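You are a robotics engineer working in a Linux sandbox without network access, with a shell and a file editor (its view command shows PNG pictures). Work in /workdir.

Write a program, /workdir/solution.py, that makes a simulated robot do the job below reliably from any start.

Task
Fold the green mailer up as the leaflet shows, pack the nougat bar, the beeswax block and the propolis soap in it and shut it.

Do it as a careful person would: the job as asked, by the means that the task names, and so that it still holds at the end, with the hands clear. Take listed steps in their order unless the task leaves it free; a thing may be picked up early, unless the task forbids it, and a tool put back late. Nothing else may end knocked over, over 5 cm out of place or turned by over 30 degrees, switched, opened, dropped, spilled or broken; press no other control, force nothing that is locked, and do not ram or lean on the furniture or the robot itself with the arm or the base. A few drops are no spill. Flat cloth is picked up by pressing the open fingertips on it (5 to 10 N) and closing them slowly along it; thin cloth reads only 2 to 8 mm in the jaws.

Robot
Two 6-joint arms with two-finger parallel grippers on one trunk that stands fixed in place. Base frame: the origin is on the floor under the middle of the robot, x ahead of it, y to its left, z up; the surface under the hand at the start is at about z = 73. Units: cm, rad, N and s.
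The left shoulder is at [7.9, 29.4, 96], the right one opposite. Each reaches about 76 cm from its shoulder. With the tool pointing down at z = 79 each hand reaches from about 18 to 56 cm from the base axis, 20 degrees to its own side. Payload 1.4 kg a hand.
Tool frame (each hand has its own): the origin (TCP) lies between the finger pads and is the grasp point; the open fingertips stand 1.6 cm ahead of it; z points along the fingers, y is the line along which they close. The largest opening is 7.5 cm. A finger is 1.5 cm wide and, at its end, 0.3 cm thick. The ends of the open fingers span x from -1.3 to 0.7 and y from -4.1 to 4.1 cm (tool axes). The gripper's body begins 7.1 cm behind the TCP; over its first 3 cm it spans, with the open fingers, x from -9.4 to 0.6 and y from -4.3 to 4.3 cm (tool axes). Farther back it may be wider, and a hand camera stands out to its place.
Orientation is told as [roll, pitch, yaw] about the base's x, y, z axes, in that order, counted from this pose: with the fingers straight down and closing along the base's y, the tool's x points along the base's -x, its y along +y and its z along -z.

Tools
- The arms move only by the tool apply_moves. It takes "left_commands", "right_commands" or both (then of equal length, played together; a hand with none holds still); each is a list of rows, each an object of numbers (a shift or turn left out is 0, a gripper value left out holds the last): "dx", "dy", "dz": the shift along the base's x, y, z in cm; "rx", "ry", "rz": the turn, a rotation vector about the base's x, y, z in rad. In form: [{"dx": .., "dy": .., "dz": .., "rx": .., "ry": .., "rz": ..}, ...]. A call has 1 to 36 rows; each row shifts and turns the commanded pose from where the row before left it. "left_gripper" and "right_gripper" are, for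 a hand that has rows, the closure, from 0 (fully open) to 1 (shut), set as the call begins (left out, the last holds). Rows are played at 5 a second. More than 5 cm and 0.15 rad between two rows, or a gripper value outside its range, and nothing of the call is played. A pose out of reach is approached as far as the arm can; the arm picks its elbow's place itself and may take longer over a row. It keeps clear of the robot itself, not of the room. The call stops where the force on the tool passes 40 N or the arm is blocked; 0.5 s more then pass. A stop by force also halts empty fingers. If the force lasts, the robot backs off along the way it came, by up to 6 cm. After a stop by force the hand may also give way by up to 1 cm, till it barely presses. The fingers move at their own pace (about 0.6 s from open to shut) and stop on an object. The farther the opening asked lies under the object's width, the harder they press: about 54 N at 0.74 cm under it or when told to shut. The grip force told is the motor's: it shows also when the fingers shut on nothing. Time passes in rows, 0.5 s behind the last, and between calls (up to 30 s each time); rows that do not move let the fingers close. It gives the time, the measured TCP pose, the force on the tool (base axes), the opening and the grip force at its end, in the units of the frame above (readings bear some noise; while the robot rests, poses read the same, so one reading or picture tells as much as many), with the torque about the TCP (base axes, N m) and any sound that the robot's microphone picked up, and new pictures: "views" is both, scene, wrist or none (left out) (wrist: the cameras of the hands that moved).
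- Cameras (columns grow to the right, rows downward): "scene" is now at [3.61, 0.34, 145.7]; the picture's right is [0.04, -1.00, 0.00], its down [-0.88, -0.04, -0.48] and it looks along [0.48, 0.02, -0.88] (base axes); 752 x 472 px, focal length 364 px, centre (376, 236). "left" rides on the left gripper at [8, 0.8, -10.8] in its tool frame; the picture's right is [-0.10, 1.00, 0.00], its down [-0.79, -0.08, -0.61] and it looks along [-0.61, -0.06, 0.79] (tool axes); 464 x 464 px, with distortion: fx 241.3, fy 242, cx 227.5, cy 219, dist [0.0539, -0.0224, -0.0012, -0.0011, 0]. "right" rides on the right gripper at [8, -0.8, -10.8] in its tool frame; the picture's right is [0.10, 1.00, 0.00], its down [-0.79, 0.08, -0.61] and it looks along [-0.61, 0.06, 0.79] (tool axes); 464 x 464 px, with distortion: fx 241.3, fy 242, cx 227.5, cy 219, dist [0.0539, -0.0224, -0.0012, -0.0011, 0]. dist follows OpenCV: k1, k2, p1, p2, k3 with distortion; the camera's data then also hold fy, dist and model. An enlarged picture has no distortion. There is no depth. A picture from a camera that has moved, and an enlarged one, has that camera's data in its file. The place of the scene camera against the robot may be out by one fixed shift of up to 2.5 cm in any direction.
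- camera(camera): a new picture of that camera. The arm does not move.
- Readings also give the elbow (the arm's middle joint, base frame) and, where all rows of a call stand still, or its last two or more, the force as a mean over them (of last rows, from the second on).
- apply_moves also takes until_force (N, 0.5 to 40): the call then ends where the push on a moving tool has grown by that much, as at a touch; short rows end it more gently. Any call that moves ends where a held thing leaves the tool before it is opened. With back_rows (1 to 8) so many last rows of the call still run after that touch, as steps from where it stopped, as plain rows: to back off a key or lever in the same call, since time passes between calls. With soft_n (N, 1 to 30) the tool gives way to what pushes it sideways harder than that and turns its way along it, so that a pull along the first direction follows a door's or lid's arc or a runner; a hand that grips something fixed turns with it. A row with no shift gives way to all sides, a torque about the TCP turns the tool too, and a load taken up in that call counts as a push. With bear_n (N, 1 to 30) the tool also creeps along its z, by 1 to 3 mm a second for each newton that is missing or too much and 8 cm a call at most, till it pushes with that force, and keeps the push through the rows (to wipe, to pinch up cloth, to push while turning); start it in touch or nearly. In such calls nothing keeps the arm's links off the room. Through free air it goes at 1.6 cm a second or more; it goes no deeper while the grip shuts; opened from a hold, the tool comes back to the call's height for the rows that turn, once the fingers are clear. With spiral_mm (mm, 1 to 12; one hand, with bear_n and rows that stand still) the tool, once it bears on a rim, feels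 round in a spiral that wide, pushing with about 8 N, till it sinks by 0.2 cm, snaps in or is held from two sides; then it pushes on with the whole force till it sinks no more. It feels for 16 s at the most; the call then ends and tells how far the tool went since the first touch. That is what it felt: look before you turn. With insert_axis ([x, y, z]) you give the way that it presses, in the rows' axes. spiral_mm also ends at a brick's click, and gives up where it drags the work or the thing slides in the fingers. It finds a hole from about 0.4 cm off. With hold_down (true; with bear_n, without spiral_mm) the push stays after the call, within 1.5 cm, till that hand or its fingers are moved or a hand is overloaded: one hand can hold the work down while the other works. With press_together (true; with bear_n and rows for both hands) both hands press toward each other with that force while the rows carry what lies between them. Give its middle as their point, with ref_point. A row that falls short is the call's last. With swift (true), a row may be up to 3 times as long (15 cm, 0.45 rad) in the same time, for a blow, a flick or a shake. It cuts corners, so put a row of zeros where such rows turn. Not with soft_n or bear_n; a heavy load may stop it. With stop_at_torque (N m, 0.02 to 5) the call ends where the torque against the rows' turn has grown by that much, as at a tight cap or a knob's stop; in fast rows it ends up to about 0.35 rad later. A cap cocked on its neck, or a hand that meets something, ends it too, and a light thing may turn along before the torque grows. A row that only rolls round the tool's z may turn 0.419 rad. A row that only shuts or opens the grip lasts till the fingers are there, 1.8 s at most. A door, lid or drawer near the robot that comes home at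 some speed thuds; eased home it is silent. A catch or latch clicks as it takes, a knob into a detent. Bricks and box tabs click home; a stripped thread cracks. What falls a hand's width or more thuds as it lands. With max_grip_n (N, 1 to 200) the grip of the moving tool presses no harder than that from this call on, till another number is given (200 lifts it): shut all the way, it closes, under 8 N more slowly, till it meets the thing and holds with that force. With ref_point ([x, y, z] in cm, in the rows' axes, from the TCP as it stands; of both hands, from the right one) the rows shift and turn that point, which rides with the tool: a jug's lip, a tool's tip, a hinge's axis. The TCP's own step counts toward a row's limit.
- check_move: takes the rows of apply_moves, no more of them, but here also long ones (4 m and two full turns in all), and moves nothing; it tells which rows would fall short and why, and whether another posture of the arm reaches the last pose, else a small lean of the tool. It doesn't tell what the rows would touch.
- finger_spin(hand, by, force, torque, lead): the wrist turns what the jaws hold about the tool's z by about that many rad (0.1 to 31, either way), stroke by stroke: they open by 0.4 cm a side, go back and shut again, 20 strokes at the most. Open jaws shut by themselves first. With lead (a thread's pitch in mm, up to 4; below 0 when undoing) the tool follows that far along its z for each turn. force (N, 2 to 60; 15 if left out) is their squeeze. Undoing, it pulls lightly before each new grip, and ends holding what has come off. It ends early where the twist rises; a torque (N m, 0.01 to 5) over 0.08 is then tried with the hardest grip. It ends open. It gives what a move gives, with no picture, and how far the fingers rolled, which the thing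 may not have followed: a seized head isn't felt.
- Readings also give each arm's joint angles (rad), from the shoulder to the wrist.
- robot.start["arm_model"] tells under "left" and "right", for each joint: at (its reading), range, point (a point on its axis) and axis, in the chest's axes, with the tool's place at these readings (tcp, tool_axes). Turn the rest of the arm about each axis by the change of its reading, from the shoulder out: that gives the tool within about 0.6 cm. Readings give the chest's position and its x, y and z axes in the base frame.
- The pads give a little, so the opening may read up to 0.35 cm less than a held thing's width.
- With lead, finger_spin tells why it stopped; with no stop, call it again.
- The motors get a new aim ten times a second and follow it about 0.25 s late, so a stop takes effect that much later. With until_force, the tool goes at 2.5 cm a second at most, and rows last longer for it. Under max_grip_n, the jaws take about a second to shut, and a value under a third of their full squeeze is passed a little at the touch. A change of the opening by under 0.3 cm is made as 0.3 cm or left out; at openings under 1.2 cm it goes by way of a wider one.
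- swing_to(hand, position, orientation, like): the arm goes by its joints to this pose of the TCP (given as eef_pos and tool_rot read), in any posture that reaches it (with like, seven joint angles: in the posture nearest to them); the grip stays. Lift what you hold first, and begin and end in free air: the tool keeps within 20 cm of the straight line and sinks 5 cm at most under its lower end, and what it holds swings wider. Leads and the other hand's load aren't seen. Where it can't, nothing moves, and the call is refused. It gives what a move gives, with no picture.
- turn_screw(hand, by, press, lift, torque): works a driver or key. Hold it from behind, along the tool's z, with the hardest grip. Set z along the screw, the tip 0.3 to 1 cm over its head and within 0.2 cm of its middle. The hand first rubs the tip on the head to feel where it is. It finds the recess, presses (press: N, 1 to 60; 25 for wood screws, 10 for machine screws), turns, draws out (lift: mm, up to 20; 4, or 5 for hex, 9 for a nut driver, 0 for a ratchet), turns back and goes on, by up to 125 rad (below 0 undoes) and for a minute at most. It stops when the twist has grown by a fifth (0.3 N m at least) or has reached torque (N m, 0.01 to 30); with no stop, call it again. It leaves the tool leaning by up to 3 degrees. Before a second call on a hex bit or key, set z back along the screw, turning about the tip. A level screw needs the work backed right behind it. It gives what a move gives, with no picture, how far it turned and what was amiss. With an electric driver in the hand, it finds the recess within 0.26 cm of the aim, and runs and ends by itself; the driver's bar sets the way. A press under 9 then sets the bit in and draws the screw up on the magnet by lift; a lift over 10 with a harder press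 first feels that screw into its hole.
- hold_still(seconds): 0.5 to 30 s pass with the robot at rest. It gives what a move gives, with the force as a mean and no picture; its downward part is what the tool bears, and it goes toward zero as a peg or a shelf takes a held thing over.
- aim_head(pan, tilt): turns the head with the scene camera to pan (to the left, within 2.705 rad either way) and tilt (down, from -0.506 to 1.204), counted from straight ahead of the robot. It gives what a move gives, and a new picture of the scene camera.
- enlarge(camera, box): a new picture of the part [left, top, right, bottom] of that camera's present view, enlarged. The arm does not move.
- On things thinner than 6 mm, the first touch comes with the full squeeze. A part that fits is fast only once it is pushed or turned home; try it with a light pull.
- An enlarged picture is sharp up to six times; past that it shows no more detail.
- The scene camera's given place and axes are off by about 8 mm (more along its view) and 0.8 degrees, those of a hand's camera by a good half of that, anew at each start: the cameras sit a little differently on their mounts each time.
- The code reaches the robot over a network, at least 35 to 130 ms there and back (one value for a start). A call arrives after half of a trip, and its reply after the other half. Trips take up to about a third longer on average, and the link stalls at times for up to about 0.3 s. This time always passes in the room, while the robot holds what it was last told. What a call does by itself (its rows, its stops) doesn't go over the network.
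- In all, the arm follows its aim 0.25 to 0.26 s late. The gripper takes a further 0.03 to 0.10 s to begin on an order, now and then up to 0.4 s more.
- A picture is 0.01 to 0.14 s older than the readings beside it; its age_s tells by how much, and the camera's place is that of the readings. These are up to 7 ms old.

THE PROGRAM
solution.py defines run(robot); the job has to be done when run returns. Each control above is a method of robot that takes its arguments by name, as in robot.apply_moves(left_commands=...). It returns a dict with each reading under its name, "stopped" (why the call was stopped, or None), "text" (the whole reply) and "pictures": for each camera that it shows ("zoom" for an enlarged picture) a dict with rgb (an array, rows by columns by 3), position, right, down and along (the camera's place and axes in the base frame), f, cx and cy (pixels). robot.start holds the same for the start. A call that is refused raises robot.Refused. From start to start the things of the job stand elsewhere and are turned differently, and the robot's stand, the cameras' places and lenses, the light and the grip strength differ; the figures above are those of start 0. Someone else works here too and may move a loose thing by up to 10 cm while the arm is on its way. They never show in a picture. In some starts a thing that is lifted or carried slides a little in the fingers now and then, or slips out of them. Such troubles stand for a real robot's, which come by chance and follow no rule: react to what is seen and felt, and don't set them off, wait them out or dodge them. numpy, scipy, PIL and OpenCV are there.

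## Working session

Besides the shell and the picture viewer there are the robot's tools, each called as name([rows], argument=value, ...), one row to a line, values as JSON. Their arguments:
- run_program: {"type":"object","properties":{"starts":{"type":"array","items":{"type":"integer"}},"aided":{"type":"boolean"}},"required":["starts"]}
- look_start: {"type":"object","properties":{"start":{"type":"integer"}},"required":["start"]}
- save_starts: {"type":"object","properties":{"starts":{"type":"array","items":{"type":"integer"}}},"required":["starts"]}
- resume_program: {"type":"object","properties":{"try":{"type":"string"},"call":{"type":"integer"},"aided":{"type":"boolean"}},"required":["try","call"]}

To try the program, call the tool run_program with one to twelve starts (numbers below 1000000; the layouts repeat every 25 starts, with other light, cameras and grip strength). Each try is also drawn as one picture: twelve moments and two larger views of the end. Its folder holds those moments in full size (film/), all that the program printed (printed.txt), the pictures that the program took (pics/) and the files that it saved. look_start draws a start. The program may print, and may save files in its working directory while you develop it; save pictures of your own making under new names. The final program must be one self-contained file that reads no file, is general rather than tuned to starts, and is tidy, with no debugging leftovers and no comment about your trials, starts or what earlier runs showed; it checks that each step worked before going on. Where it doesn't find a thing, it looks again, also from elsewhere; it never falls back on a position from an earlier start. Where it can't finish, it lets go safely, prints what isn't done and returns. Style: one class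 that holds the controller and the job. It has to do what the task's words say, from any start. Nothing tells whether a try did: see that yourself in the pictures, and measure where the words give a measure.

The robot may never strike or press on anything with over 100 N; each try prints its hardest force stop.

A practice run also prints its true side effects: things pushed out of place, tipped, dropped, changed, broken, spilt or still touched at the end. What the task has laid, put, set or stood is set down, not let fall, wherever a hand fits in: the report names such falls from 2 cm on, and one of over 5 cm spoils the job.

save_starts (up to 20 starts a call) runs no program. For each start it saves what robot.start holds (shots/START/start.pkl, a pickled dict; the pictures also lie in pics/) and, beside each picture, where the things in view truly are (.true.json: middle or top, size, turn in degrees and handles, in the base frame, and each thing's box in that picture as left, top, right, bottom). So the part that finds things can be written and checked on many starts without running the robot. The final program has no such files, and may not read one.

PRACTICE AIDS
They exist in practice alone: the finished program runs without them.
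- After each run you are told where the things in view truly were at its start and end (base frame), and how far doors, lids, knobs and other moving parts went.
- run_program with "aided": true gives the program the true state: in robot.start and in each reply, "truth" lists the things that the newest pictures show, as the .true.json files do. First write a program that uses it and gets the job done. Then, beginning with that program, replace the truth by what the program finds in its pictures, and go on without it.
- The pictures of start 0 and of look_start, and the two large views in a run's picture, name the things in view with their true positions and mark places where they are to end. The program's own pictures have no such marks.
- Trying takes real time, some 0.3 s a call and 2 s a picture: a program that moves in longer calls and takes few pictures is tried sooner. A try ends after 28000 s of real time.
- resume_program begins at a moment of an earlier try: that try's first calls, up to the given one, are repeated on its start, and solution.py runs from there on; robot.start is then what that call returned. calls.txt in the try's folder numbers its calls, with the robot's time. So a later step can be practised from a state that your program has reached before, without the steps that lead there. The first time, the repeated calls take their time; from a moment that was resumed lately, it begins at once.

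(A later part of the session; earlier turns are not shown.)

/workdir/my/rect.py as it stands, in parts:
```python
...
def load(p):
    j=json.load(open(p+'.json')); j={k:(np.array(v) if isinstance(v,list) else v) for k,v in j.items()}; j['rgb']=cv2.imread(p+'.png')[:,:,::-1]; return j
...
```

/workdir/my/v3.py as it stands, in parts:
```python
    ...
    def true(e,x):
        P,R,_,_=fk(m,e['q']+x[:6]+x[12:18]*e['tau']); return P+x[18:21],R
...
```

View /workdir/my/leaf.png

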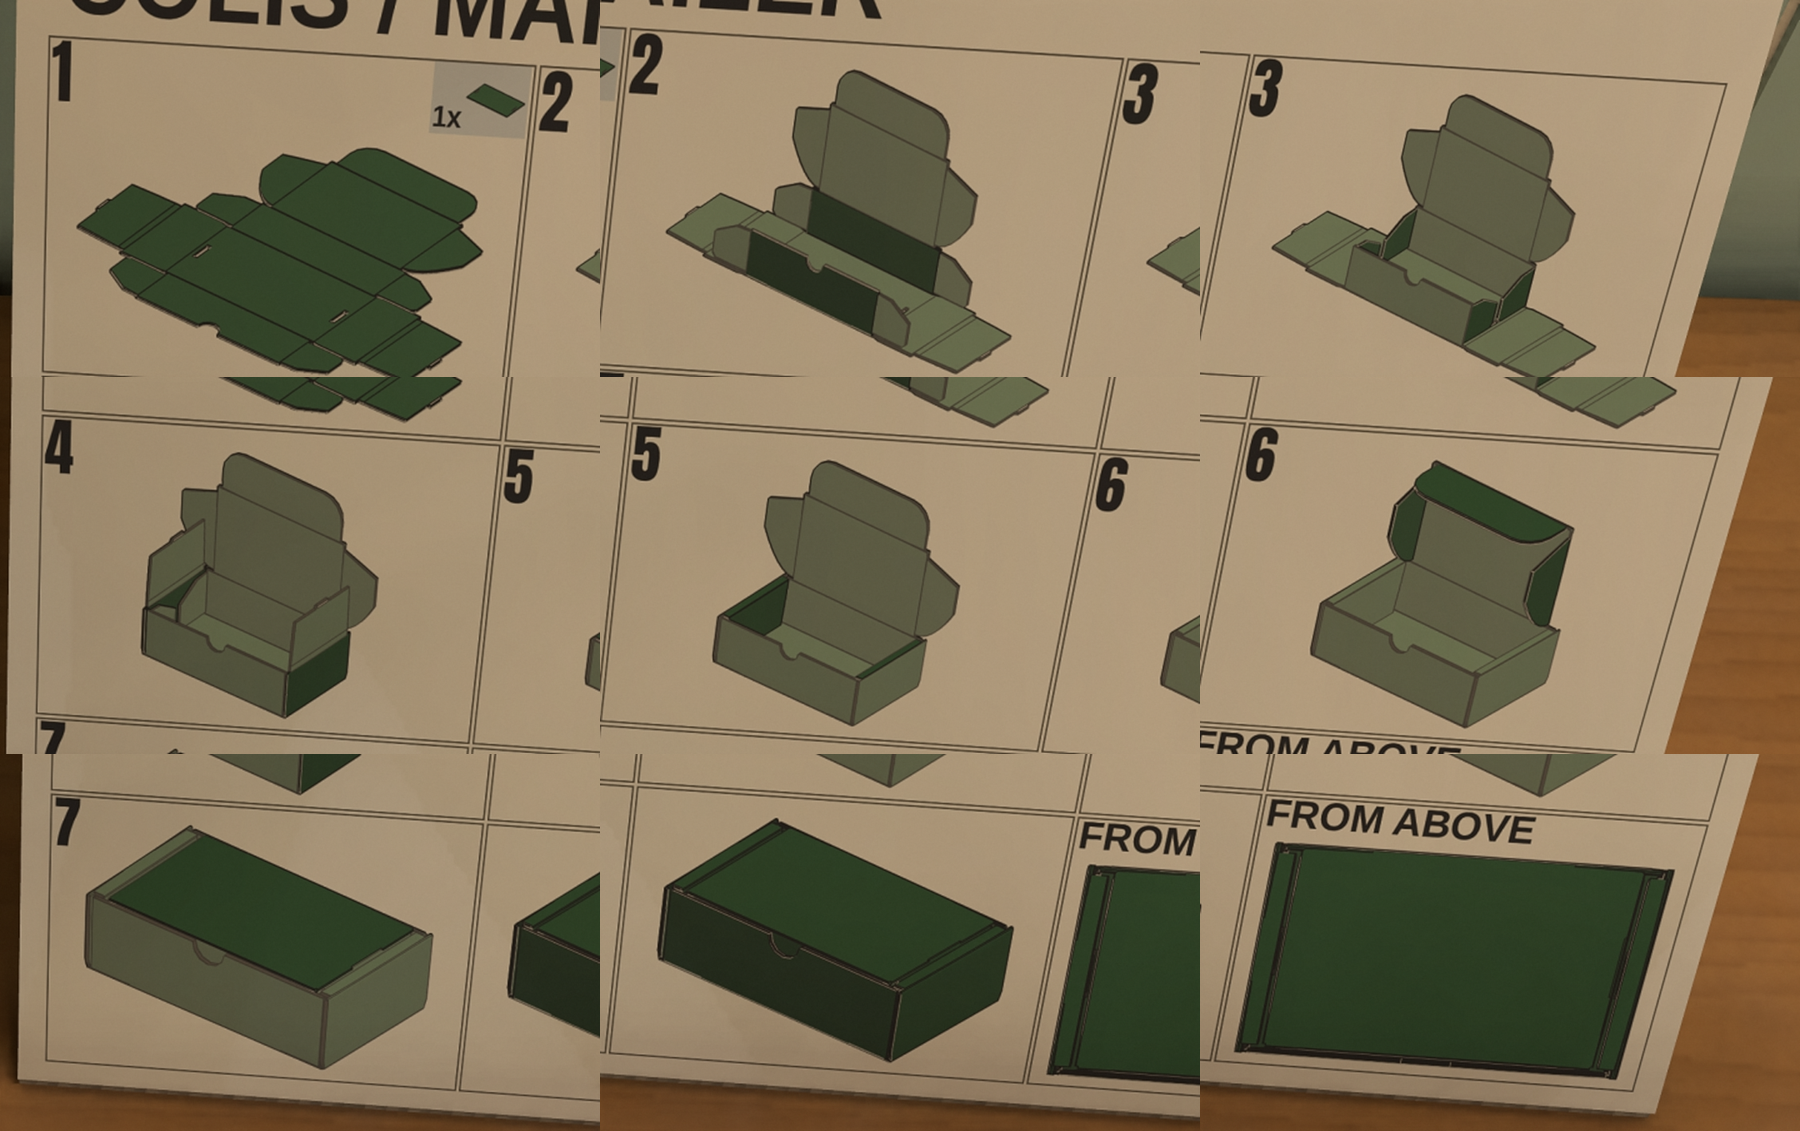

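```bash
cd /workdir; cut -c1-230 runs/047_start15/log.txt; tail -50 runs/047_start15/calls.txt | cut -c1-90; cut -c1-230 runs/044_start15/log.txt
```

```text
grip [3.04,-5.5,1.43] e [-0.2,-0.1,-0.1] F [-1,2,0] oth [16.0,-3.8,12.1] [-1,1,-1] | M[-0.0,-0.2,0.1] 0 t0 B=62 F=63 L=-18? Rbe=69 Rfe=72
ear [5.49,-3.02,2.39] e [0.0,0.3,0.1] F [3,1,1] oth [3.3,-4.9,1.7] [1,-1,3] | M[0.4,0.3,0.4] -1 t2 B=62 F=73 Lfe=149 L=-18? Rbe=69 Rfe=72 Ro=2
rel [14.01,-1.79,4.94] e [0.0,0.2,-0.1] F [0,2,-3] oth [3.3,-4.9,1.7] [1,0,2] | M[0.4,0.3,0.4] -1 t2 B=62 F=73 Lfe=75 L=-18? Rbe=69 Rfe=72 Ro=2
ear [5.52,3.52,2.47] e [0.0,-0.2,-0.0] F [1,-1,2] oth [3.6,-4.8,1.6] [0,0,2] | M[0.8,0.4,0.2] -1 t0 B=62 F=73 Lbe=130 Lfe=75 L=-18? Rbe=69 Rfe=72 Ro=1
rel [13.95,2.14,4.98] e [-0.1,0.1,-0.0] F [-1,1,-1] oth [3.5,-4.9,1.6] [1,0,2] | M[0.7,0.3,0.2] -1 t0 B=62? F=73 Lbe=65 Lfe=75 L=-18? Rbe=69 Rfe=72 Ro=1
grip [3.19,-4.96,1.7] e [-0.0,0.2,0.1] F [0,0,2] oth [17.4,-3.1,8.9] [-1,-1,1] | M[-0.1,0.2,0.2] 0 t0 B=62 F=72 Lbe=64 Lfe=75 L=-18? Rbe=69? Rfe=72 Ro=1
down [15.26,-0.91,3.22] e [0.2,0.1,-0.4] F [1,4,-5] oth [2.9,-4.4,2.0] [0,0,1] | M[0.2,0.4,0.5] 1 t2 B=62 F=89 Lbe=64 Lfe=75 Lo=2 L=-18? Rbe=69 Rfe=72 Ri=12 Ro=15 Rt=14
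up [8.83,-1.14,7.66] e [0.0,-0.1,-0.1] F [0,2,-1] oth [3.2,-4.3,1.9] [1,-1,1] | M[-0.2,0.6,0.4] 1 t1 B=62 F=89 Lbe=64 Lfe=75 Lo=1 L=-18? Rbe=69 Rfe=72 Ro=3 Rt=42
jaw(11.8,3.6)(7.8,8) [11.79,-1.17,3.49] e [-0.0,-0.1,-0.1] F [0,2,-1] oth [3.1,-4.3,1.9] [2,-1,1] | M[-0.2,0.6,0.4] 1 t1 B=62 F=89 Lbe=64 Lfe=75 Lo=1 L=-18? Rbe=69 Rfe=72 Ro=3 Rt=42
jaw(8.7,2.4)(5,6.8) [8.79,-1.22,2.34] e [0.1,-0.2,-0.1] F [0,1,1] oth [3.2,-4.3,1.9] [0,-1,2] | M[-0.2,0.6,0.4] 1 t1 B=62 F=89 Lbe=64 Lfe=75 Lo=1 L=-18? Rbe=69 Rfe=72 Ro=3 Rt=42
jaw(8.6,2.2)(4.7,4.9) [8.57,-1.22,2.0] e [-0.0,-0.2,-0.2] F [0,0,-1] oth [3.2,-4.3,1.9] [1,-1,2] | M[-0.2,0.6,0.4] 1 t1 B=62 F=89 Lbe=64 Lfe=75 Lo=1 L=-18? Rbe=69 Rfe=75 Ro=3 Rt=42
jaw(8.6,1.9)(5.3,2.9) [8.64,-1.18,1.77] e [0.0,-0.2,-0.1] F [0,-2,0] oth [3.2,-4.3,1.9] [0,0,2] | M[-0.2,0.6,0.4] 1 t1 B=62 F=89 Lbe=64 Lfe=75 Lo=1 L=-18? Rbe=69 Rfe=76 Ro=3 Rt=42
jaw(8.5,1.8)(6.5,2.0) [8.51,-1.24,1.68] e [-0.0,-0.2,-0.1] F [2,-2,0] oth [3.2,-4.3,1.9] [0,0,1] | M[-0.2,0.6,0.3] 1 t1 B=62 F=89 Lbe=64 Lfe=75 Lo=1 L=-18? Rbe=69 Rfe=79 Ro=3 Rt=42
pinch [7.99,-1.19,1.54] e [0.0,-0.2,-0.2] F [-1,2,1] oth [3.2,-4.3,1.8] [1,-1,3] | M[0.0,0.5,0.3] 1 t1 B=62 F=89 Lbe=64 Lfe=75 Lo=1 L=-18? Rbe=69 Rfe=90 Ro=3 Rt=42
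free [8.0,-1.22,1.53] e [0.0,-0.2,-0.2] F [-1,1,1] oth [10.2,-4.5,10.1] [-2,0,-1] | M[-0.1,0.5,0.3] 1 t2 B=62 F=87 Lbe=64 Lfe=75 Lo=1 L=-18? Rbe=69 Rfe=90 Ro=3 Rt=42
behind [6.76,7.82,2.81] e [-0.0,0.2,0.0] F [1,1,0] oth [8.0,-1.2,1.5] [-1,1,0] | M[0.0,0.5,0.3] 0 t2 B=63 F=87 Lbe=64 Lfe=75? Lo=1 L=-18 Rbe=69 Rfe=90 Ro=3 Rt=42
5.5 [6.8,5.9,3.0] e [0.0,0.4,-0.2] F [1,4,-1] oth [8.2,-1.5,1.4] [0,0,0] | M[0.0,0.0,0.3] 3 t1 B=77 F=88 Lbe=64 Lfe=75? Lo=1 L=-18? Rbe=69 Rfe=88 Ro=3 Rt=42
4.5 [6.83,4.8,2.96] e [0.0,0.3,-0.2] F [0,4,-2] oth [8.2,-1.5,1.4] [0,0,0] | M[-0.1,-0.6,0.3] 6 t1 B=79 F=89 Lbe=64 Lfe=75 Lo=1 L=-18? Rbe=69 Rfe=85 Ro=3 Rt=42
3.5 [6.85,3.91,3.01] e [0.0,0.4,-0.2] F [2,5,-2] oth [8.3,-1.6,1.4] [1,0,1] | M[-0.1,-0.9,0.3] 8 t1 B=82 F=90 Lbe=64 Lfe=75 Lw=-1 Lo=1 L=-18? Rbe=69 Rfe=84 Ro=3 Rt=42
2.5 [6.94,3.09,2.96] e [0.1,0.6,-0.2] F [2,4,-2] oth [8.5,-1.8,1.3] [1,-1,1] | M[-0.0,-1.4,0.3] 10 t1 B=83 F=90 Lbe=64 Lfe=75 Lw=-2 Lo=1 L=-18? Rbe=69 Rfe=82 Ro=3 Rt=42
loose [8.38,-1.67,1.38] e [0.4,-0.6,-0.3] F [1,-2,0] oth [6.8,2.9,2.9] [1,2,-2] | M[0.2,-1.7,0.2] 11 t0 B=79 F=78 Lbe=64 Lfe=75? L=-18? Rbe=69 Rfe=83 Ro=3 Rt=41
tight [8.22,-1.89,1.35] e [0.2,-0.8,-0.3] F [4,-2,2] oth [6.9,3.0,2.9] [2,2,-1] | M[-0.2,-1.7,0.2] 8 t0 B=83 F=82 Lbe=64 Lfe=75? L=-18? Rbe=69 Rfe=84 Ro=3 Rt=41
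open [8.04,-1.35,1.47] e [0.1,-0.3,-0.2] F [0,0,0] oth [6.7,7.1,3.2] [0,-2,1] | M[0.2,-0.2,0.1] 1 t0 B=70 F=72 Lbe=64 Lfe=75? L=-18 Rbe=69 Rfe=72 Ro=3 Rt=41
108 127.2 s apply_moves
109 127.3 s enlarge
110 129.7 s apply_moves
111 132.4 s apply_moves
112 132.5 s enlarge
113 134.8 s apply_moves
114 134.9 s camera
115 136.7 s apply_moves
116 138.8 s apply_moves
117 141.0 s apply_moves
118 142.6 s apply_moves
119 143.5 s apply_moves
120 146.5 s apply_moves
121 148.9 s apply_moves
122 151.2 s apply_moves
123 153.6 s apply_moves
124 155.9 s apply_moves
125 158.3 s apply_moves
126 159.7 s apply_moves
127 161.0 s apply_moves
128 164.0 s apply_moves
129 165.3 s apply_moves
130 167.1 s apply_moves
131 168.7 s apply_moves
132 169.8 s apply_moves
133 170.8 s apply_moves
134 172.6 s apply_moves
135 173.9 s apply_moves
136 175.7 s apply_moves
137 176.9 s apply_moves
138 178.2 s apply_moves
139 179.6 s apply_moves
140 180.9 s apply_moves
141 182.3 s apply_moves
142 184.4 s apply_moves
143 184.5 s enlarge
144 185.8 s apply_moves
145 187.2 s apply_moves
146 191.6 s apply_moves
147 191.6 s enlarge
148 192.8 s apply_moves
149 193.6 s apply_moves
150 194.3 s apply_moves
151 195.1 s apply_moves
152 195.2 s enlarge
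153 196.5 s apply_moves
154 198.3 s apply_moves
155 199.8 s apply_moves
156 201.2 s apply_moves
157 201.2 s enlarge
grip [3.11,-5.36,1.52] e [-0.1,0.0,0.0] F [-1,0,1] oth [20.2,-0.0,10.2] [-1,-1,1] | M[0.1,0.1,0.2] 0 t0 B=62 F=63 L=-18? Rbe=69? Rfe=72
90 [3.05,-4.35,2.0] e [-0.1,0.3,0.3] F [1,-2,1] oth [20.2,-0.0,10.2] [0,-2,0] | M[0.3,0.5,0.7] 1 t3 B=62 F=87 Lo=3 L=-18? Rbe=69? Rfe=72
roll [3.23,-4.31,2.79] e [-0.2,0.4,0.4] F [0,-2,9] oth [20.2,-0.0,10.2] [-1,-1,0] | M[0.2,0.5,1.8] 1 t9 B=62 F=87 Lo=3 Lt=5 L=-18? Rbe=69? Rfe=72
under [16.44,-1.97,1.31] e [0.1,-0.2,-0.2] F [0,2,-2] oth [3.2,-4.3,2.8] [-1,-1,7] | M[0.2,0.5,1.8] 1 t9 B=62 F=87 Lo=3 Lt=5 L=-18? Rbe=69 Rfe=72
down [15.08,-1.96,3.32] e [0.1,-0.2,-0.3] F [2,2,-2] oth [2.9,-4.5,2.1] [2,-1,2] | M[0.2,0.3,0.4] 1 t2 B=62 F=85 Lo=1 Lt=1 L=-18? Rbe=69 Rfe=72 Ri=8 Ro=24 Rt=9
up [8.62,-2.0,7.59] e [0.1,-0.2,-0.2] F [1,0,-1] oth [3.0,-4.5,2.0] [1,0,1] | M[0.0,0.4,0.3] 1 t2 B=62 F=85 Lo=1 Lt=1 L=-18? Rbe=87 Rfe=89 Ri=4 Ro=86 Rt=6
jaw(11.5,3.6)(7.5,8) [11.63,-1.93,3.56] e [0.1,-0.1,-0.0] F [1,-2,2] oth [3.1,-4.5,1.9] [1,-1,1] | M[-0.1,0.4,0.3] 1 t2 B=62 F=85 Lo=1 Lt=1 L=-18? Rbe=90 Rfe=90 Ri=8 Ro=90 Rt=10
jaw(8.6,2.4)(5,6.8) [8.75,-1.96,2.3] e [0.1,-0.1,-0.1] F [2,0,3] oth [3.2,-4.5,1.9] [2,0,1] | M[-0.2,0.4,0.3] 1 t1 B=62 F=86 Lo=1 Lt=1 L=-18? Rbe=90 Rfe=90 Ri=11 Ro=91 Rt=54
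jaw(8.5,2.2)(4.7,4.9) [8.38,-2.07,2.38] e [-0.1,-0.2,0.2] F [1,-1,1] oth [3.3,-4.5,1.8] [0,0,1] | M[-0.3,0.4,0.3] 1 t1 B=62 F=87 Lo=1 Lt=1 L=-18? Rbe=90 Rfe=90 Ri=24 Ro=90 Rt=69
jaw(8.5,2)(5.3,3.0) [8.12,-1.98,2.33] e [-0.3,-0.2,0.4] F [1,-2,2] oth [3.4,-4.5,1.8] [1,0,1] | M[-0.4,0.4,0.2] 1 t1 B=62 F=87 Lo=1 Lt=1 L=-18? Rbe=90 Rfe=90 Ri=59 Ro=90 Rt=68
jaw(8.5,2)(6.5,2.2) [8.34,-1.98,2.11] e [-0.1,-0.2,0.1] F [-2,2,0] oth [3.4,-4.5,1.8] [0,0,1] | M[-0.4,0.4,0.2] 1 t1 B=62 F=87 Lo=1 Lt=1 L=-18? Rbe=88 Rfe=89 Ri=96 Ro=88 Rt=67
pinch [7.75,-2.08,2.1] e [-0.2,-0.3,0.3] F [-3,4,4] oth [3.3,-4.5,1.8] [1,0,-1] | M[-0.3,0.4,0.2] 1 t1 B=62 F=87 Lo=1 Lt=1 L=-18? Rbe=89 Rfe=89 Ri=108 Ro=90 Rt=72
end [20.1,-4.02,11.83] e [0.1,-0.0,-0.2] F [0,2,0] oth [10.3,-4.9,10.0] [-1,1,-1] | M[0.0,0.3,0.1] 1 t0 B=62? F=72 Lo=1 Lt=1 L=-18? Rbe=69? Rfe=72 Ri=58 Ro=50 Rt=38
runs/034,035: start15 LEFT arm is really ~6.5deg off (not due to joint limit) -> wrist fit needs coarse +-60px search. far+high+upright hits joint 4 end
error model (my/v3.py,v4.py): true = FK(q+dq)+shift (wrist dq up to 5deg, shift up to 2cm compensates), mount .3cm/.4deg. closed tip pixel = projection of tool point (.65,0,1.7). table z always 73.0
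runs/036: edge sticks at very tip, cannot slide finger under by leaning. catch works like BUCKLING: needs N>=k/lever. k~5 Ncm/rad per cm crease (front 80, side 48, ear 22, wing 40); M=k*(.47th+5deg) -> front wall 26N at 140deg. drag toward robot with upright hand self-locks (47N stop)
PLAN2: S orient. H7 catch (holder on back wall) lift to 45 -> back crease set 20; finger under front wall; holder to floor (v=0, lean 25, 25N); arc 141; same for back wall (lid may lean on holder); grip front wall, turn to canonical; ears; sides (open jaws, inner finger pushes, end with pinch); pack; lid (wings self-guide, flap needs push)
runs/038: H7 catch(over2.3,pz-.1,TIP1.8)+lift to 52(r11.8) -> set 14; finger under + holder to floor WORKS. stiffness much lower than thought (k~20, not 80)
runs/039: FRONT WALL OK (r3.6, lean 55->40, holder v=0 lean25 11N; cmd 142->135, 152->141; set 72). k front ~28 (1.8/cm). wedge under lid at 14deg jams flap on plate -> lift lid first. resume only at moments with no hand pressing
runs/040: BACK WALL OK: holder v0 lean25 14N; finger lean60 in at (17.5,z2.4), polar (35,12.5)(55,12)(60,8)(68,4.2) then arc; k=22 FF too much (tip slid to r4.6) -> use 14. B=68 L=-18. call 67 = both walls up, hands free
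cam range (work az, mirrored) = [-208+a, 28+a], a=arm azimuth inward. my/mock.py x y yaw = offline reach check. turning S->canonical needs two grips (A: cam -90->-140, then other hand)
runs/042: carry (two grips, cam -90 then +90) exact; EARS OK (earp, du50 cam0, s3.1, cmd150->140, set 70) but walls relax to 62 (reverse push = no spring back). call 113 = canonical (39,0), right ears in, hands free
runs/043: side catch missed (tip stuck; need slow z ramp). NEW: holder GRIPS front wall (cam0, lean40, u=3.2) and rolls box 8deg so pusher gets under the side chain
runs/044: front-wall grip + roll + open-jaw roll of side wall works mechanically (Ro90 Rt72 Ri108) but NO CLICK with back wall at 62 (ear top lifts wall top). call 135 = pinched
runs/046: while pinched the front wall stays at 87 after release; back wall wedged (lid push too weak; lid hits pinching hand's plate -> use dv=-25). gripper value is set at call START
```

```bash
cd /workdir; cut -c1-200 runs/039_start15/log.txt; cut -c1-200 runs/040_start15/log.txt; python - <<'E'
import json
t=json.load(open('shots/15/pics/000_scene.true.json'))
for x in (t if isinstance(t,list) else t['things']):
    print(x)
E
```

```text
[37.4]  l:[-0.5,-3.11,0.32] e[0.0,0.0,0.0] F[-2,0,10] w0.0  STOP stopped in row 1 (left hand): the force on the tool passed its limit at 44 N (the readings are from after the stop); the commanded pose
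45 [7.76,-2.87,1.68] e [0.4,-0.1,-0.8] F [0,2,-6] oth [-0.5,-3.1,0.3] [3,1,11] | M[-0.1,-0.1,0.2] 0 t0 B=14 F=35
70 [6.56,-2.96,2.79] e [0.5,-0.2,-0.6] F [6,1,-4] oth [-0.4,-3.1,0.3] [2,0,10] | M[-0.1,-0.1,0.1] 0 t0 B=14 F=55
90 [5.23,-2.93,3.2] e [0.4,-0.1,-0.4] F [6,0,-1] oth [-0.4,-3.1,0.3] [2,1,10] | M[-0.1,-0.1,0.1] 0 t0 B=14 F=79
110 [3.99,-2.96,3.24] e [0.4,-0.2,-0.2] F [7,-3,2] oth [-0.4,-3.1,0.3] [2,0,10] | M[-0.1,-0.1,0.1] 0 t0 B=14 F=100
128 [2.98,-2.94,2.75] e [0.4,-0.1,-0.2] F [6,-1,3] oth [-0.4,-3.1,0.3] [2,0,11] | M[-0.1,-0.1,0.1] 0 t0 B=14 F=120
142 [2.28,-2.94,2.25] e [0.4,-0.1,-0.1] F [7,-3,7] oth [-0.4,-3.1,0.3] [4,0,11] | M[-0.1,-0.1,0.1] 0 t0 B=14 F=135 Lfe=-1 Rfe=-1
152 [2.03,-3.04,1.97] e [0.5,-0.2,0.1] F [11,-1,14] oth [-0.4,-3.1,0.3] [2,1,10] | M[-0.1,-0.1,0.1] 0 t0 B=14 F=141 Lfe=-11 Rfe=-11
rel [9.35,-2.82,7.66] e [0.1,-0.0,-0.1] F [0,-1,-2] oth [-0.4,-3.1,0.3] [3,1,12] | M[-0.1,-0.1,0.1] 0 t0 B=14 F=72
[54.9] hold r:[0.26,-3.01,-0.09] e[0.2,-0.2,-0.2] F[6,-2,19] w0.0  | M[0.1,0.0,0.1] 0 t0 B=14 F=72
17 [17.29,-3.04,1.2] e [0.3,-0.2,0.2] F [5,3,4] oth [0.2,-3.0,-0.1] [6,0,19] | M[0.0,0.0,0.1] 0 t0 B=19 F=72 L=2
12 [13.01,-3.07,1.71] e [1.0,-0.3,0.7] F [23,3,13] oth [0.8,-3.0,-0.1] [10,-1,23] | M[0.9,0.1,0.1] 0 t0 F=72 L=37 T=3
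9 [9.61,-3.02,1.01] e [0.6,-0.2,0.0] F [3,0,4] oth [0.8,-3.0,-0.1] [10,-1,24] | M[0.9,0.1,0.1] 0 t0 B=11 F=72 L=61 T=-100
7.3 [8.04,-3.06,0.62] e [0.7,-0.3,-0.3] F [6,-2,7] oth [0.8,-3.0,-0.1] [8,0,24] | M[0.9,0.1,0.1] 0 t0 B=18 F=72 L=58 T=-124
45 [7.86,-3.04,1.77] e [0.5,-0.2,-0.7] F [2,1,-2] oth [0.8,-3.0,-0.1] [9,1,24] | M[0.9,0.1,0.1] 0 t0 B=27 F=72 L=50 T=-120
70 [7.18,-3.08,2.29] e [1.1,-0.3,-1.0] F [9,-3,2] oth [0.8,-3.0,-0.1] [9,2,23] | M[0.9,0.1,0.1] 0 t0 B=38 F=72 L=49 T=-123
90 [5.8,-3.18,2.73] e [0.9,-0.4,-0.9] F [8,3,0] oth [0.8,-3.0,-0.1] [8,1,24] | M[0.9,0.1,0.1] 0 t0 B=56 F=72 L=37 T=-133
110 [5.01,-3.29,2.58] e [1.3,-0.5,-0.9] F [12,-2,8] oth [0.8,-3.0,-0.1] [9,1,24] | M[0.9,0.1,0.1] 0 t0 B=66 F=72 L=35 T=-140
128 [4.02,-3.32,1.95] e [1.4,-0.5,-1.0] F [8,0,6] oth [0.8,-3.0,-0.1] [9,1,24] | M[0.9,0.1,0.1] 0 t0 B=86 F=72 L=25 T=-79
142 [4.05,-3.35,0.59] e [2.0,-0.5,-1.7] F [10,-1,5] oth [0.8,-3.0,-0.1] [9,1,24] | M[0.9,0.1,0.1] 0 t0 B=72 F=72 L=25 T=-75
152 [3.85,-3.35,0.17] e [2.1,-0.5,-1.6] F [12,0,8] oth [0.8,-3.0,-0.1] [8,1,24] | M[0.9,0.1,0.1] 0 t0 B=73 F=72 L=26 T=-75
rel [12.82,-3.09,4.09] e [0.6,-0.3,-1.0] F [0,2,-1] oth [0.8,-3.0,-0.1] [8,0,24] | M[0.9,0.1,0.1] 0 t0 B=39 F=72 L=31 T=-60
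[55.0] hold r:[0.25,-2.98,-0.02] e[0.2,-0.2,-0.1] F[4,1,15] w0.0  | M[0.1,0.0,0.1] 0 t0 B=14 F=72
in [17.72,-2.72,2.02] e [0.2,0.1,-0.4] F [1,2,-1] oth [0.1,-3.0,-0.0] [3,1,14] | M[0.0,0.0,0.1] 0 t0 B=19 F=72 L=2
(35,12.5) [15.03,-2.65,6.72] e [0.1,0.2,-0.4] F [1,2,-2] oth [0.1,-3.0,-0.0] [5,1,15] | M[0.0,0.0,0.1] 0 t0 B=32 F=72 L=8 T=2
(55,12) [11.75,-2.66,9.55] e [0.1,0.1,-0.3] F [3,4,-1] oth [0.1,-3.0,-0.0] [4,0,16] | M[0.0,0.0,0.1] 0 t0 B=49 F=72 L=10 T=1
(60,8) [8.81,-2.67,7.06] e [0.0,0.1,0.1] F [3,3,0] oth [0.1,-3.0,-0.0] [3,0,15] | M[0.0,0.0,0.1] 0 t0 B=58 F=72 L=8 T=1
(68,4.2) [6.16,-2.83,4.47] e [-0.2,-0.0,0.5] F [4,-3,5] oth [0.1,-3.0,-0.0] [4,0,14] | M[0.0,0.0,0.1] 0 t0 B=72 F=72 L=1 T=1
(90,3.7) [4.06,-2.85,4.71] e [-0.7,-0.0,0.8] F [3,0,3] oth [0.1,-3.0,-0.0] [3,-1,13] | M[0.0,0.0,0.1] 0 t0 B=98 F=72 L=1 T=1
(110,3.7) [2.75,-2.88,4.38] e [-0.7,-0.1,0.7] F [3,2,3] oth [0.1,-3.0,-0.0] [4,-1,12] | M[0.0,0.0,0.1] 0 t0 B=115 F=72 L=-2 T=2
(128,3.7) [2.07,-2.89,3.78] e [-0.4,-0.1,0.6] F [8,0,11] oth [0.1,-3.0,-0.0] [5,0,13] | M[0.0,0.0,0.1] 0 t0 B=125 F=72 L=-19 T=1
(142,3.7) [1.43,-2.92,3.24] e [-0.3,-0.1,0.7] F [8,-2,13] oth [0.1,-3.0,-0.0] [7,-1,14] | M[0.0,0.0,0.1] 0 t0 B=136 F=72 Lbe=-2 L=-37 Rbe=-2 T=1
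(152,3.7) [1.15,-2.98,2.94] e [-0.2,-0.1,0.9] F [10,-1,15] oth [0.1,-3.0,-0.0] [5,-2,14] | M[0.0,0.0,0.1] 0 t0 B=140 F=72 Lbe=-10 L=-44 Rbe=-10 T=1
rel [12.87,-2.73,3.4] e [-0.0,0.1,-0.3] F [0,-2,0] oth [0.1,-3.0,-0.0] [6,0,16] | M[0.0,0.0,0.1] 0 t0 B=68 F=72 L=-18 Rbe=-11? T=1
end [13.78,-2.72,14.05] e [-0.2,0.1,0.0] F [-1,4,-1] oth [21.9,-2.6,15.8] [-1,0,-1] | M[0.0,0.0,0.1] 0 t0 B=68 F=72 L=-18 Rbe=-11? T=1
{'name': 'green mailer', 'centre': [45.6, -4.2, 73.1], 'size': [16.6, 9.3, 0.3], 'yaw': -12.0, 'tilt': 0, 'foot_top_z': [73.0, 73.3], 'box': [307, 219, 353, 289]}
{'name': 'nougat bar', 'centre': [41.9, 25.3, 73.8], 'size': [9.5, 2.7, 1.7], 'yaw': 0.0, 'tilt': 0, 'foot_top_z': [73.0, 74.7], 'box': [180, 278, 197, 326]}
{'name': 'green mailer inside', 'top': [45.6, -3.8, 73.3], 'size': [12.2, 6.6], 'yaw': -12.0}
{'name': 'beeswax block', 'centre': [56.5, 21.8, 73.8], 'size': [5.6, 3.4, 1.7], 'yaw': 171.0, 'tilt': 0, 'foot_top_z': [73.0, 74.7]}
{'name': 'propolis soap', 'centre': [33.4, -20.3, 73.9], 'size': [5.4, 3.6, 1.8], 'yaw': -162.0, 'tilt': 0, 'foot_top_z': [73.0, 74.8], 'box': [404, 266, 433, 297]}
{'name': 'green mailer left front ear', 'centre': [34.4, -8.9, 73.1], 'handles': [[33.0, -8.3, 73.1]], 'moves': 'turns', 'axis': [0.2, 0.98, 0.0], 'pivot': [36.3, -9.5, 73.1], 'now': -0.0, 'shut_open': [90.0, 0.0], 'box': [354, 283, 375, 304]}
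{'name': 'green mailer front wall', 'centre': [44.1, -11.0, 73.1], 'moves': 'turns', 'axis': [-0.98, 0.2, 0.0], 'pivot': [44.6, -8.7, 73.1], 'now': 0.0, 'shut_open': [90.0, 0.0], 'box': [350, 219, 376, 285]}
{'name': 'green mailer left outer wall', 'centre': [35.0, -2.0, 73.1], 'moves': 'turns', 'axis': [0.2, 0.98, 0.0], 'pivot': [37.4, -2.5, 73.1], 'now': -0.0, 'shut_open': [90.0, 0.0], 'box': [305, 286, 354, 312]}
{'name': 'green mailer left wall top', 'centre': [32.3, -1.5, 73.1], 'moves': 'turns', 'axis': [0.2, 0.98, 0.0], 'pivot': [32.7, -1.5, 73.1], 'now': -0.0, 'shut_open': [90.0, 0.0], 'box': [308, 308, 352, 314]}
{'name': 'green mailer left inner wall', 'centre': [29.7, -0.9, 73.1], 'handles': [[28.2, -0.6, 73.1]], 'moves': 'turns', 'axis': [0.2, 0.98, 0.0], 'pivot': [32.0, -1.4, 73.1], 'now': 0.0, 'shut_open': [90.0, 0.0], 'box': [308, 311, 352, 338]}
{'name': 'green mailer right front ear', 'centre': [53.9, -12.9, 73.1], 'handles': [[55.4, -12.9, 73.1]], 'moves': 'turns', 'axis': [-0.2, -0.98, 0.0], 'pivot': [51.9, -12.7, 73.1], 'now': -0.0, 'shut_open': [90.0, 0.0], 'box': [351, 205, 367, 220]}
{'name': 'green mailer left lid wing', 'centre': [39.7, 11.4, 73.1], 'handles': [[38.5, 12.6, 73.1]], 'moves': 'turns', 'axis': [0.2, 0.98, 0.0], 'pivot': [41.3, 10.8, 73.1], 'now': 0.0, 'shut_open': [90.0, 0.0], 'box': [243, 286, 282, 306]}
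{'name': 'green mailer left back ear', 'centre': [37.2, 4.6, 73.1], 'handles': [[35.7, 4.5, 73.1]], 'moves': 'turns', 'axis': [0.2, 0.98, 0.0], 'pivot': [39.2, 4.4, 73.1], 'now': 0.0, 'shut_open': [90.0, 0.0], 'box': [284, 288, 305, 309]}
{'name': 'green mailer back wall', 'centre': [47.0, 2.8, 73.1], 'moves': 'turns', 'axis': [0.98, -0.2, 0.0], 'pivot': [46.5, 0.4, 73.1], 'now': -0.0, 'shut_open': [90.0, 0.0], 'box': [283, 223, 309, 290]}
{'name': 'green mailer right outer wall', 'centre': [56.1, -6.3, 73.1], 'moves': 'turns', 'axis': [-0.2, -0.98, 0.0], 'pivot': [53.7, -5.8, 73.1], 'now': -0.0, 'shut_open': [90.0, 0.0], 'box': [308, 202, 350, 222]}
{'name': 'green mailer right wall top', 'centre': [58.8, -6.9, 73.1], 'moves': 'turns', 'axis': [-0.2, -0.98, 0.0], 'pivot': [58.4, -6.8, 73.1], 'now': -0.0, 'shut_open': [90.0, 0.0], 'box': [311, 200, 348, 205]}
```

```bash
cd /workdir; for r in 045 046; do cut -c1-220 runs/${r}_start15/log.txt; sed -n '/^def run/,$p' runs/${r}_start15/solution.py; done; sed -n '/^def run/,$p' runs/044_start15/solution.py; ls runs/044_start15/pics runs/046_start15/pics
```

```text
0.84 60.2
down [7.99,-2.69,1.95] e [-0.0,-0.1,0.4] F [3,-4,12] oth [3.1,-4.9,1.8] [0,0,-2] | M[0.0,0.0,0.2] 0 t1 B=62 F=87 Lo=1 Lt=1 Rbe=90 Rfe=90 Ri=108 Ro=90 Rt=72
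down [8.03,-2.71,1.85] e [0.0,-0.1,0.8] F [1,-1,19] oth [3.1,-4.9,1.8] [1,-1,1] | M[0.0,0.0,0.2] 0 t1 B=62 F=87 Lo=1 Lt=1 Rbe=90 Rfe=90 Ri=108 Ro=90 Rt=72
down [8.15,-2.81,1.71] e [0.1,-0.2,1.1] F [2,-2,28] oth [3.1,-4.9,1.8] [1,0,0] | M[-0.1,0.0,0.2] 0 t1 B=62 F=87 Lo=1 Lt=1 Rbe=89 Rfe=89 Ri=108 Ro=90 Rt=72
[166.2]  l:[12.89,-1.18,11.92] e[0.0,0.0,0.0] F[6,-2,-1] w0.5  STOP stopped in row 14 (left hand): the force on the tool passed its limit at 40 N (the readings are from after the stop); the commanded pose is now the meas
behind [12.89,-1.18,11.92] e [-0.0,0.0,0.0] F [-6,-2,-1] oth [-3.9,1.4,5.7] [-4,3,1] | M[-12.3,1.5,6.9] 2 t38 B=62 F=92 Lfe=-2 Rbe=90 Rfe=90 Ri=116 Ro=90 Rt=64
[168.7]  l:[8.33,3.26,9.57] e[0.0,0.0,0.0] F[-3,-2,4] w1.9  STOP stopped in row 10 (left hand): the force on the tool passed its limit at 42 N (the readings are from after the stop); the commanded pose is now the measure
9 [8.33,3.26,9.57] e [-0.0,0.0,0.0] F [3,-2,4] oth [0.8,4.9,4.2] [0,9,1] | M[-7.2,6.2,4.1] -2 t27 B=62 F=92 Rbe=90 Rfe=90 Ri=116 Ro=90 Rt=63
[170.5]  l:[5.45,6.71,9.19] e[0.0,0.0,0.0] F[-1,0,2] w0.0  STOP stopped in row 4 (left hand): the held thing left the tool; the commanded pose is now the measured one <stopped in r=the held thing left the tool; the comma
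6.5 [5.45,6.71,9.19] e [-0.0,0.0,0.0] F [1,0,2] oth [0.7,4.8,4.2] [0,0,2] | M[-7.4,6.0,4.4] -3 t28 B=61 F=92 Lfe=-1 L=-23 Rbe=90 Rfe=90 Ri=116 Ro=90 Rt=64
5 [5.61,4.95,8.29] e [0.1,-0.0,-0.2] F [-1,4,-2] oth [0.7,4.7,4.2] [0,0,2] | M[-7.4,6.0,4.4] -3 t29 B=61 F=91 Lfe=-1 L=-23? Rbe=90 Rfe=90 Ri=116 Ro=90 Rt=64
3.5 [5.63,3.88,8.31] e [0.1,0.4,-0.2] F [1,5,-2] oth [0.8,4.6,4.2] [0,0,2] | M[-7.5,5.4,4.4] -1 t28 B=61 F=91 Lfe=-1 L=-23? Rbe=90 Rfe=90 Ri=116 Ro=90 Rt=64
down [0.74,4.53,4.06] e [-6.7,6.7,2.9] F [2,-2,9] oth [5.6,3.8,8.3] [-1,4,0] | M[-7.5,5.4,4.4] -1 t28 B=61 F=91 Lfe=-1 L=-23? Rbe=90 Rfe=90 Ri=116 Ro=90 Rt=64
down [0.71,4.51,3.92] e [-6.7,6.7,3.2] F [4,-6,15] oth [5.6,3.8,8.3] [0,4,-1] | M[-7.5,5.4,4.4] -1 t28 B=61 F=91 Lfe=-1 L=-23? Rbe=90 Rfe=90 Ri=116 Ro=90 Rt=64
open [0.57,4.59,4.2] e [-6.9,6.8,2.5] F [0,-1,0] oth [5.6,3.7,8.3] [0,2,-1] | M[-6.7,5.2,1.5] 2 t13 B=60 F=87 Lfe=-1 Lo=3 L=-20 Rbe=86 Rfe=89 Ri=91 Ro=84 Rt=50
def run(robot):
    b=B(robot); b.frame(0); A=1; v=-1.8
    P_(b.r['right_width'],b.r['right_grasp_force'])
    for dz in (-.5,-.5,-.5): b.up(A,dz,v=.5); b.st('down',A)
    b.wz(A); b.up(A,1.0)
    b.grip(-A,3); b.mv(-A,[fw(88,10),(16,0,12,40,0,-45),(17,5,9,65,-20,-90),(15,14,8,65,-20,-90),(6,14,8,65,-20,-90)],left_gripper=1); b.st('behind',-A); b.zoom(0,4,4,12)
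    for v in (9,6.5,5,3.5): b.mv(-A,[(5.5,v,8.5,65,0,-90)],v=1.5); b.st(v,-A)
    b.zoom(0,4,4,12)
    for dz in (-.5,-.5): b.up(A,dz,v=.5); b.st('down',A)
    b.up(A,1); b.grip(A,3); b.st('open',A); b.zoom(5,0,2,10)
0.84 60.2
free [8.01,-2.65,2.02] e [-0.0,-0.0,0.1] F [0,2,8] oth [10.1,-5.0,9.8] [-1,1,-2] | M[0.0,0.0,0.2] 0 t0 B=62 F=87 Lo=1 Lt=1 Rbe=89 Rfe=89 Ri=108 Ro=90 Rt=72
behind [5.76,13.61,8.08] e [-0.2,-0.4,0.1] F [2,-3,2] oth [8.0,-2.7,2.0] [-1,2,8] | M[0.0,0.0,0.2] 0 t0 B=63 F=87 Lo=1? Lt=1? L=-16 Rbe=89 Rfe=89 Ri=108 Ro=90 Rt=72 T=1
9 [5.39,9.01,8.48] e [-0.1,-0.0,-0.0] F [0,1,-2] oth [8.1,-2.7,2.0] [-1,2,10] | M[-0.0,-0.1,0.2] 0 t0 B=63 F=87 Lw=5 Lo=1? Lt=1? L=14 Rbe=89 Rfe=89 Ri=109 Ro=90 Rt=72 T=1
6.5 [5.56,7.17,8.57] e [0.1,0.6,0.1] F [2,8,0] oth [8.3,-2.7,2.0] [0,-1,9] | M[0.1,-0.5,0.1] 2 t0 B=63 F=87 Lw=8 Lo=1? Lt=1? L=22 Rbe=89 Rfe=89 Ri=108 Ro=90 Rt=72 T=1
5 [5.62,6.47,8.55] e [0.1,1.4,0.1] F [2,9,1] oth [8.6,-2.8,2.0] [2,-4,8] | M[0.3,-0.9,0.2] 5 t0 B=63 F=87 Lw=9 Lo=1? Lt=1? L=21 Rbe=90 Rfe=90 Ri=108 Ro=90 Rt=72 T=1
3.5 [5.72,5.54,8.53] e [0.2,1.9,0.0] F [2,13,1] oth [8.9,-3.0,2.1] [3,-4,9] | M[0.5,-1.5,0.2] 7 t0 B=63 F=87 Lw=9 Lo=1? Lt=1? L=21 Rbe=90 Rfe=90 Ri=108 Ro=90 Rt=72 T=1
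down [8.96,-3.01,1.96] e [0.9,-0.4,0.6] F [4,-8,16] oth [5.7,5.5,8.5] [3,11,2] | M[0.5,-1.5,0.2] 7 t0 B=63 F=87 Lw=9 Lo=1? Lt=1? L=21 Rbe=90 Rfe=90 Ri=108 Ro=90 Rt=72 T=1
down [8.97,-3.03,1.88] e [0.9,-0.4,1.0] F [5,-10,20] oth [5.7,5.5,8.5] [2,11,0] | M[0.5,-1.5,0.2] 7 t0 B=63 F=87 Lw=9 Lo=1? Lt=1? L=21 Rbe=90 Rfe=90 Ri=108 Ro=90 Rt=72 T=1
open [8.64,-2.83,1.88] e [0.6,-0.2,0.0] F [2,-2,5] oth [5.5,3.9,8.3] [2,3,0] | M[1.0,-3.1,0.2] 19 t0 B=66 F=78 Lw=3 Lo=1? Lt=1? L=4 Rbe=90 Rfe=90 Ri=96 Ro=90 Rt=58 T=1
def run(robot):
    b=B(robot); b.frame(0); A=1; v=-1.8
    P_(b.r['right_width'],b.r['right_grasp_force'])
    b.up(A,-.2)
    b.grip(-A,3); b.mv(-A,[fw(88,10)]); b.st('free',A); b.mv(-A,[(16,0,12,40,0,-45),(17,5,9,65,-20,-90),(15,14,8,65,-20,-90),(6,14,8,65,-20,-90)],left_gripper=1); b.st('behind',-A); b.zoom(0,4,4,12)
    for v in (9,6.5,5,3.5): b.mv(-A,[(5.5,v,8.5,65,0,-90)],v=1.5); b.st(v,-A)
    b.zoom(0,4,4,12)
    for dz in (-.5,-.5): b.up(A,dz,v=.5); b.st('down',A)
    b.up(A,1); b.grip(A,3); b.st('open',A); b.zoom(5,0,2,10)
def run(robot):
    b=B(robot); b.frame(0)
    A=1; v=-1.8; hb=HAND[-A]
    b.mv(-A,[(8,-6,12,20,-20,-45)]); takewall(b,-A,63)
    b.mv(-A,[fw(88)]); b.st('90',-A)
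    b.go(**{hb:rolled(b,-A,b.T(-A,*fw(88)),8)}); b.st('roll',-A)
    b.mv(A,[(21,v,4,55),(20,v,1.5,55),(16.3,v,1.5,55)],right_gripper=1); b.st('under',A); b.zoom(10,0,2,10)
    b.go(**{hb:b.T(-A,*fw(88)),HAND[A]:b.T(A,15,v,3.6,55)},n=3); b.st('down',A)
    b.mv(A,[(12,v,6.6,55),(8.5,v,7.8,50)],v=1.5); b.st('up',A); b.zoom(8,0,2,10)
    if b.A('right outer wall')<20: return
    jaw(b,A,v,(11.5,3.6),(7.5,8),n=3)
    for o,i in (((8.6,2.4),(5,6.8)),((8.5,2.2),(4.7,4.9)),((8.5,2),(5.3,3.0)),((8.5,2),(6.5,2.2))): jaw(b,A,v,o,i,n=4); b.zoom(8,0,2,8)
    b.mv(A,[(7.95,v,1.8,0,0,-90,0)],right_gripper=1,n=5); b.st('pinch',A); b.zoom(8,0,2,8)
    b.grip(A,3); b.up(A,8); b.mv(A,[(20,-4,12,20)]); b.grip(-A,3); b.mv(-A,[fw(88,10)]); b.zoom(5,0,2,10); b.st('end',A)
runs/044_start15/pics:
145_scene.json
145_scene.png
153_zoom.json
153_zoom.png
156_zoom.json
156_zoom.png
160_zoom.json
160_zoom.png
162_zoom.json
162_zoom.png
164_zoom.json
164_zoom.png
166_zoom.json
166_zoom.png
168_zoom.json
168_zoom.png
175_zoom.json
175_zoom.png

runs/046_start15/pics:
171_zoom.json
171_zoom.png
172_scene.json
172_scene.png
178_zoom.json
178_zoom.png
183_zoom.json
183_zoom.png
188_zoom.json
188_zoom.png
```

```bash
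cd /workdir; python my/mont.py 2 700 0.7 runs/044_start15/pics/166_zoom.png runs/044_start15/pics/168_zoom.png runs/046_start15/pics/178_zoom.png runs/046_start15/pics/188_zoom.png; cat my/mont.py
```

```text
import sys,glob,numpy as np
from PIL import Image, ImageDraw
# usage: mont.py cols width gamma files...
cols,w,g=int(sys.argv[1]),int(sys.argv[2]),float(sys.argv[3]); fs=sys.argv[4:]
ims=[Image.open(f).convert('RGB') for f in fs]
h=int(w*min(i.height/i.width for i in ims))
M=Image.new('RGB',(cols*w,h*((len(ims)+cols-1)//cols)))
for k,(f,i) in enumerate(zip(fs,ims)):
    s=min(w/i.width,h/i.height); i=i.resize((int(i.width*s),int(i.height*s)),Image.LANCZOS)
    i=Image.fromarray((255*(np.asarray(i)/255.)**g).astype(np.uint8))
    ImageDraw.Draw(i).text((3,3),f.split('/')[-1][:-4],fill=(255,255,0))
    M.paste(i,((k%cols)*w,(k//cols)*h))
M.save('/workdir/my/m.png')
```

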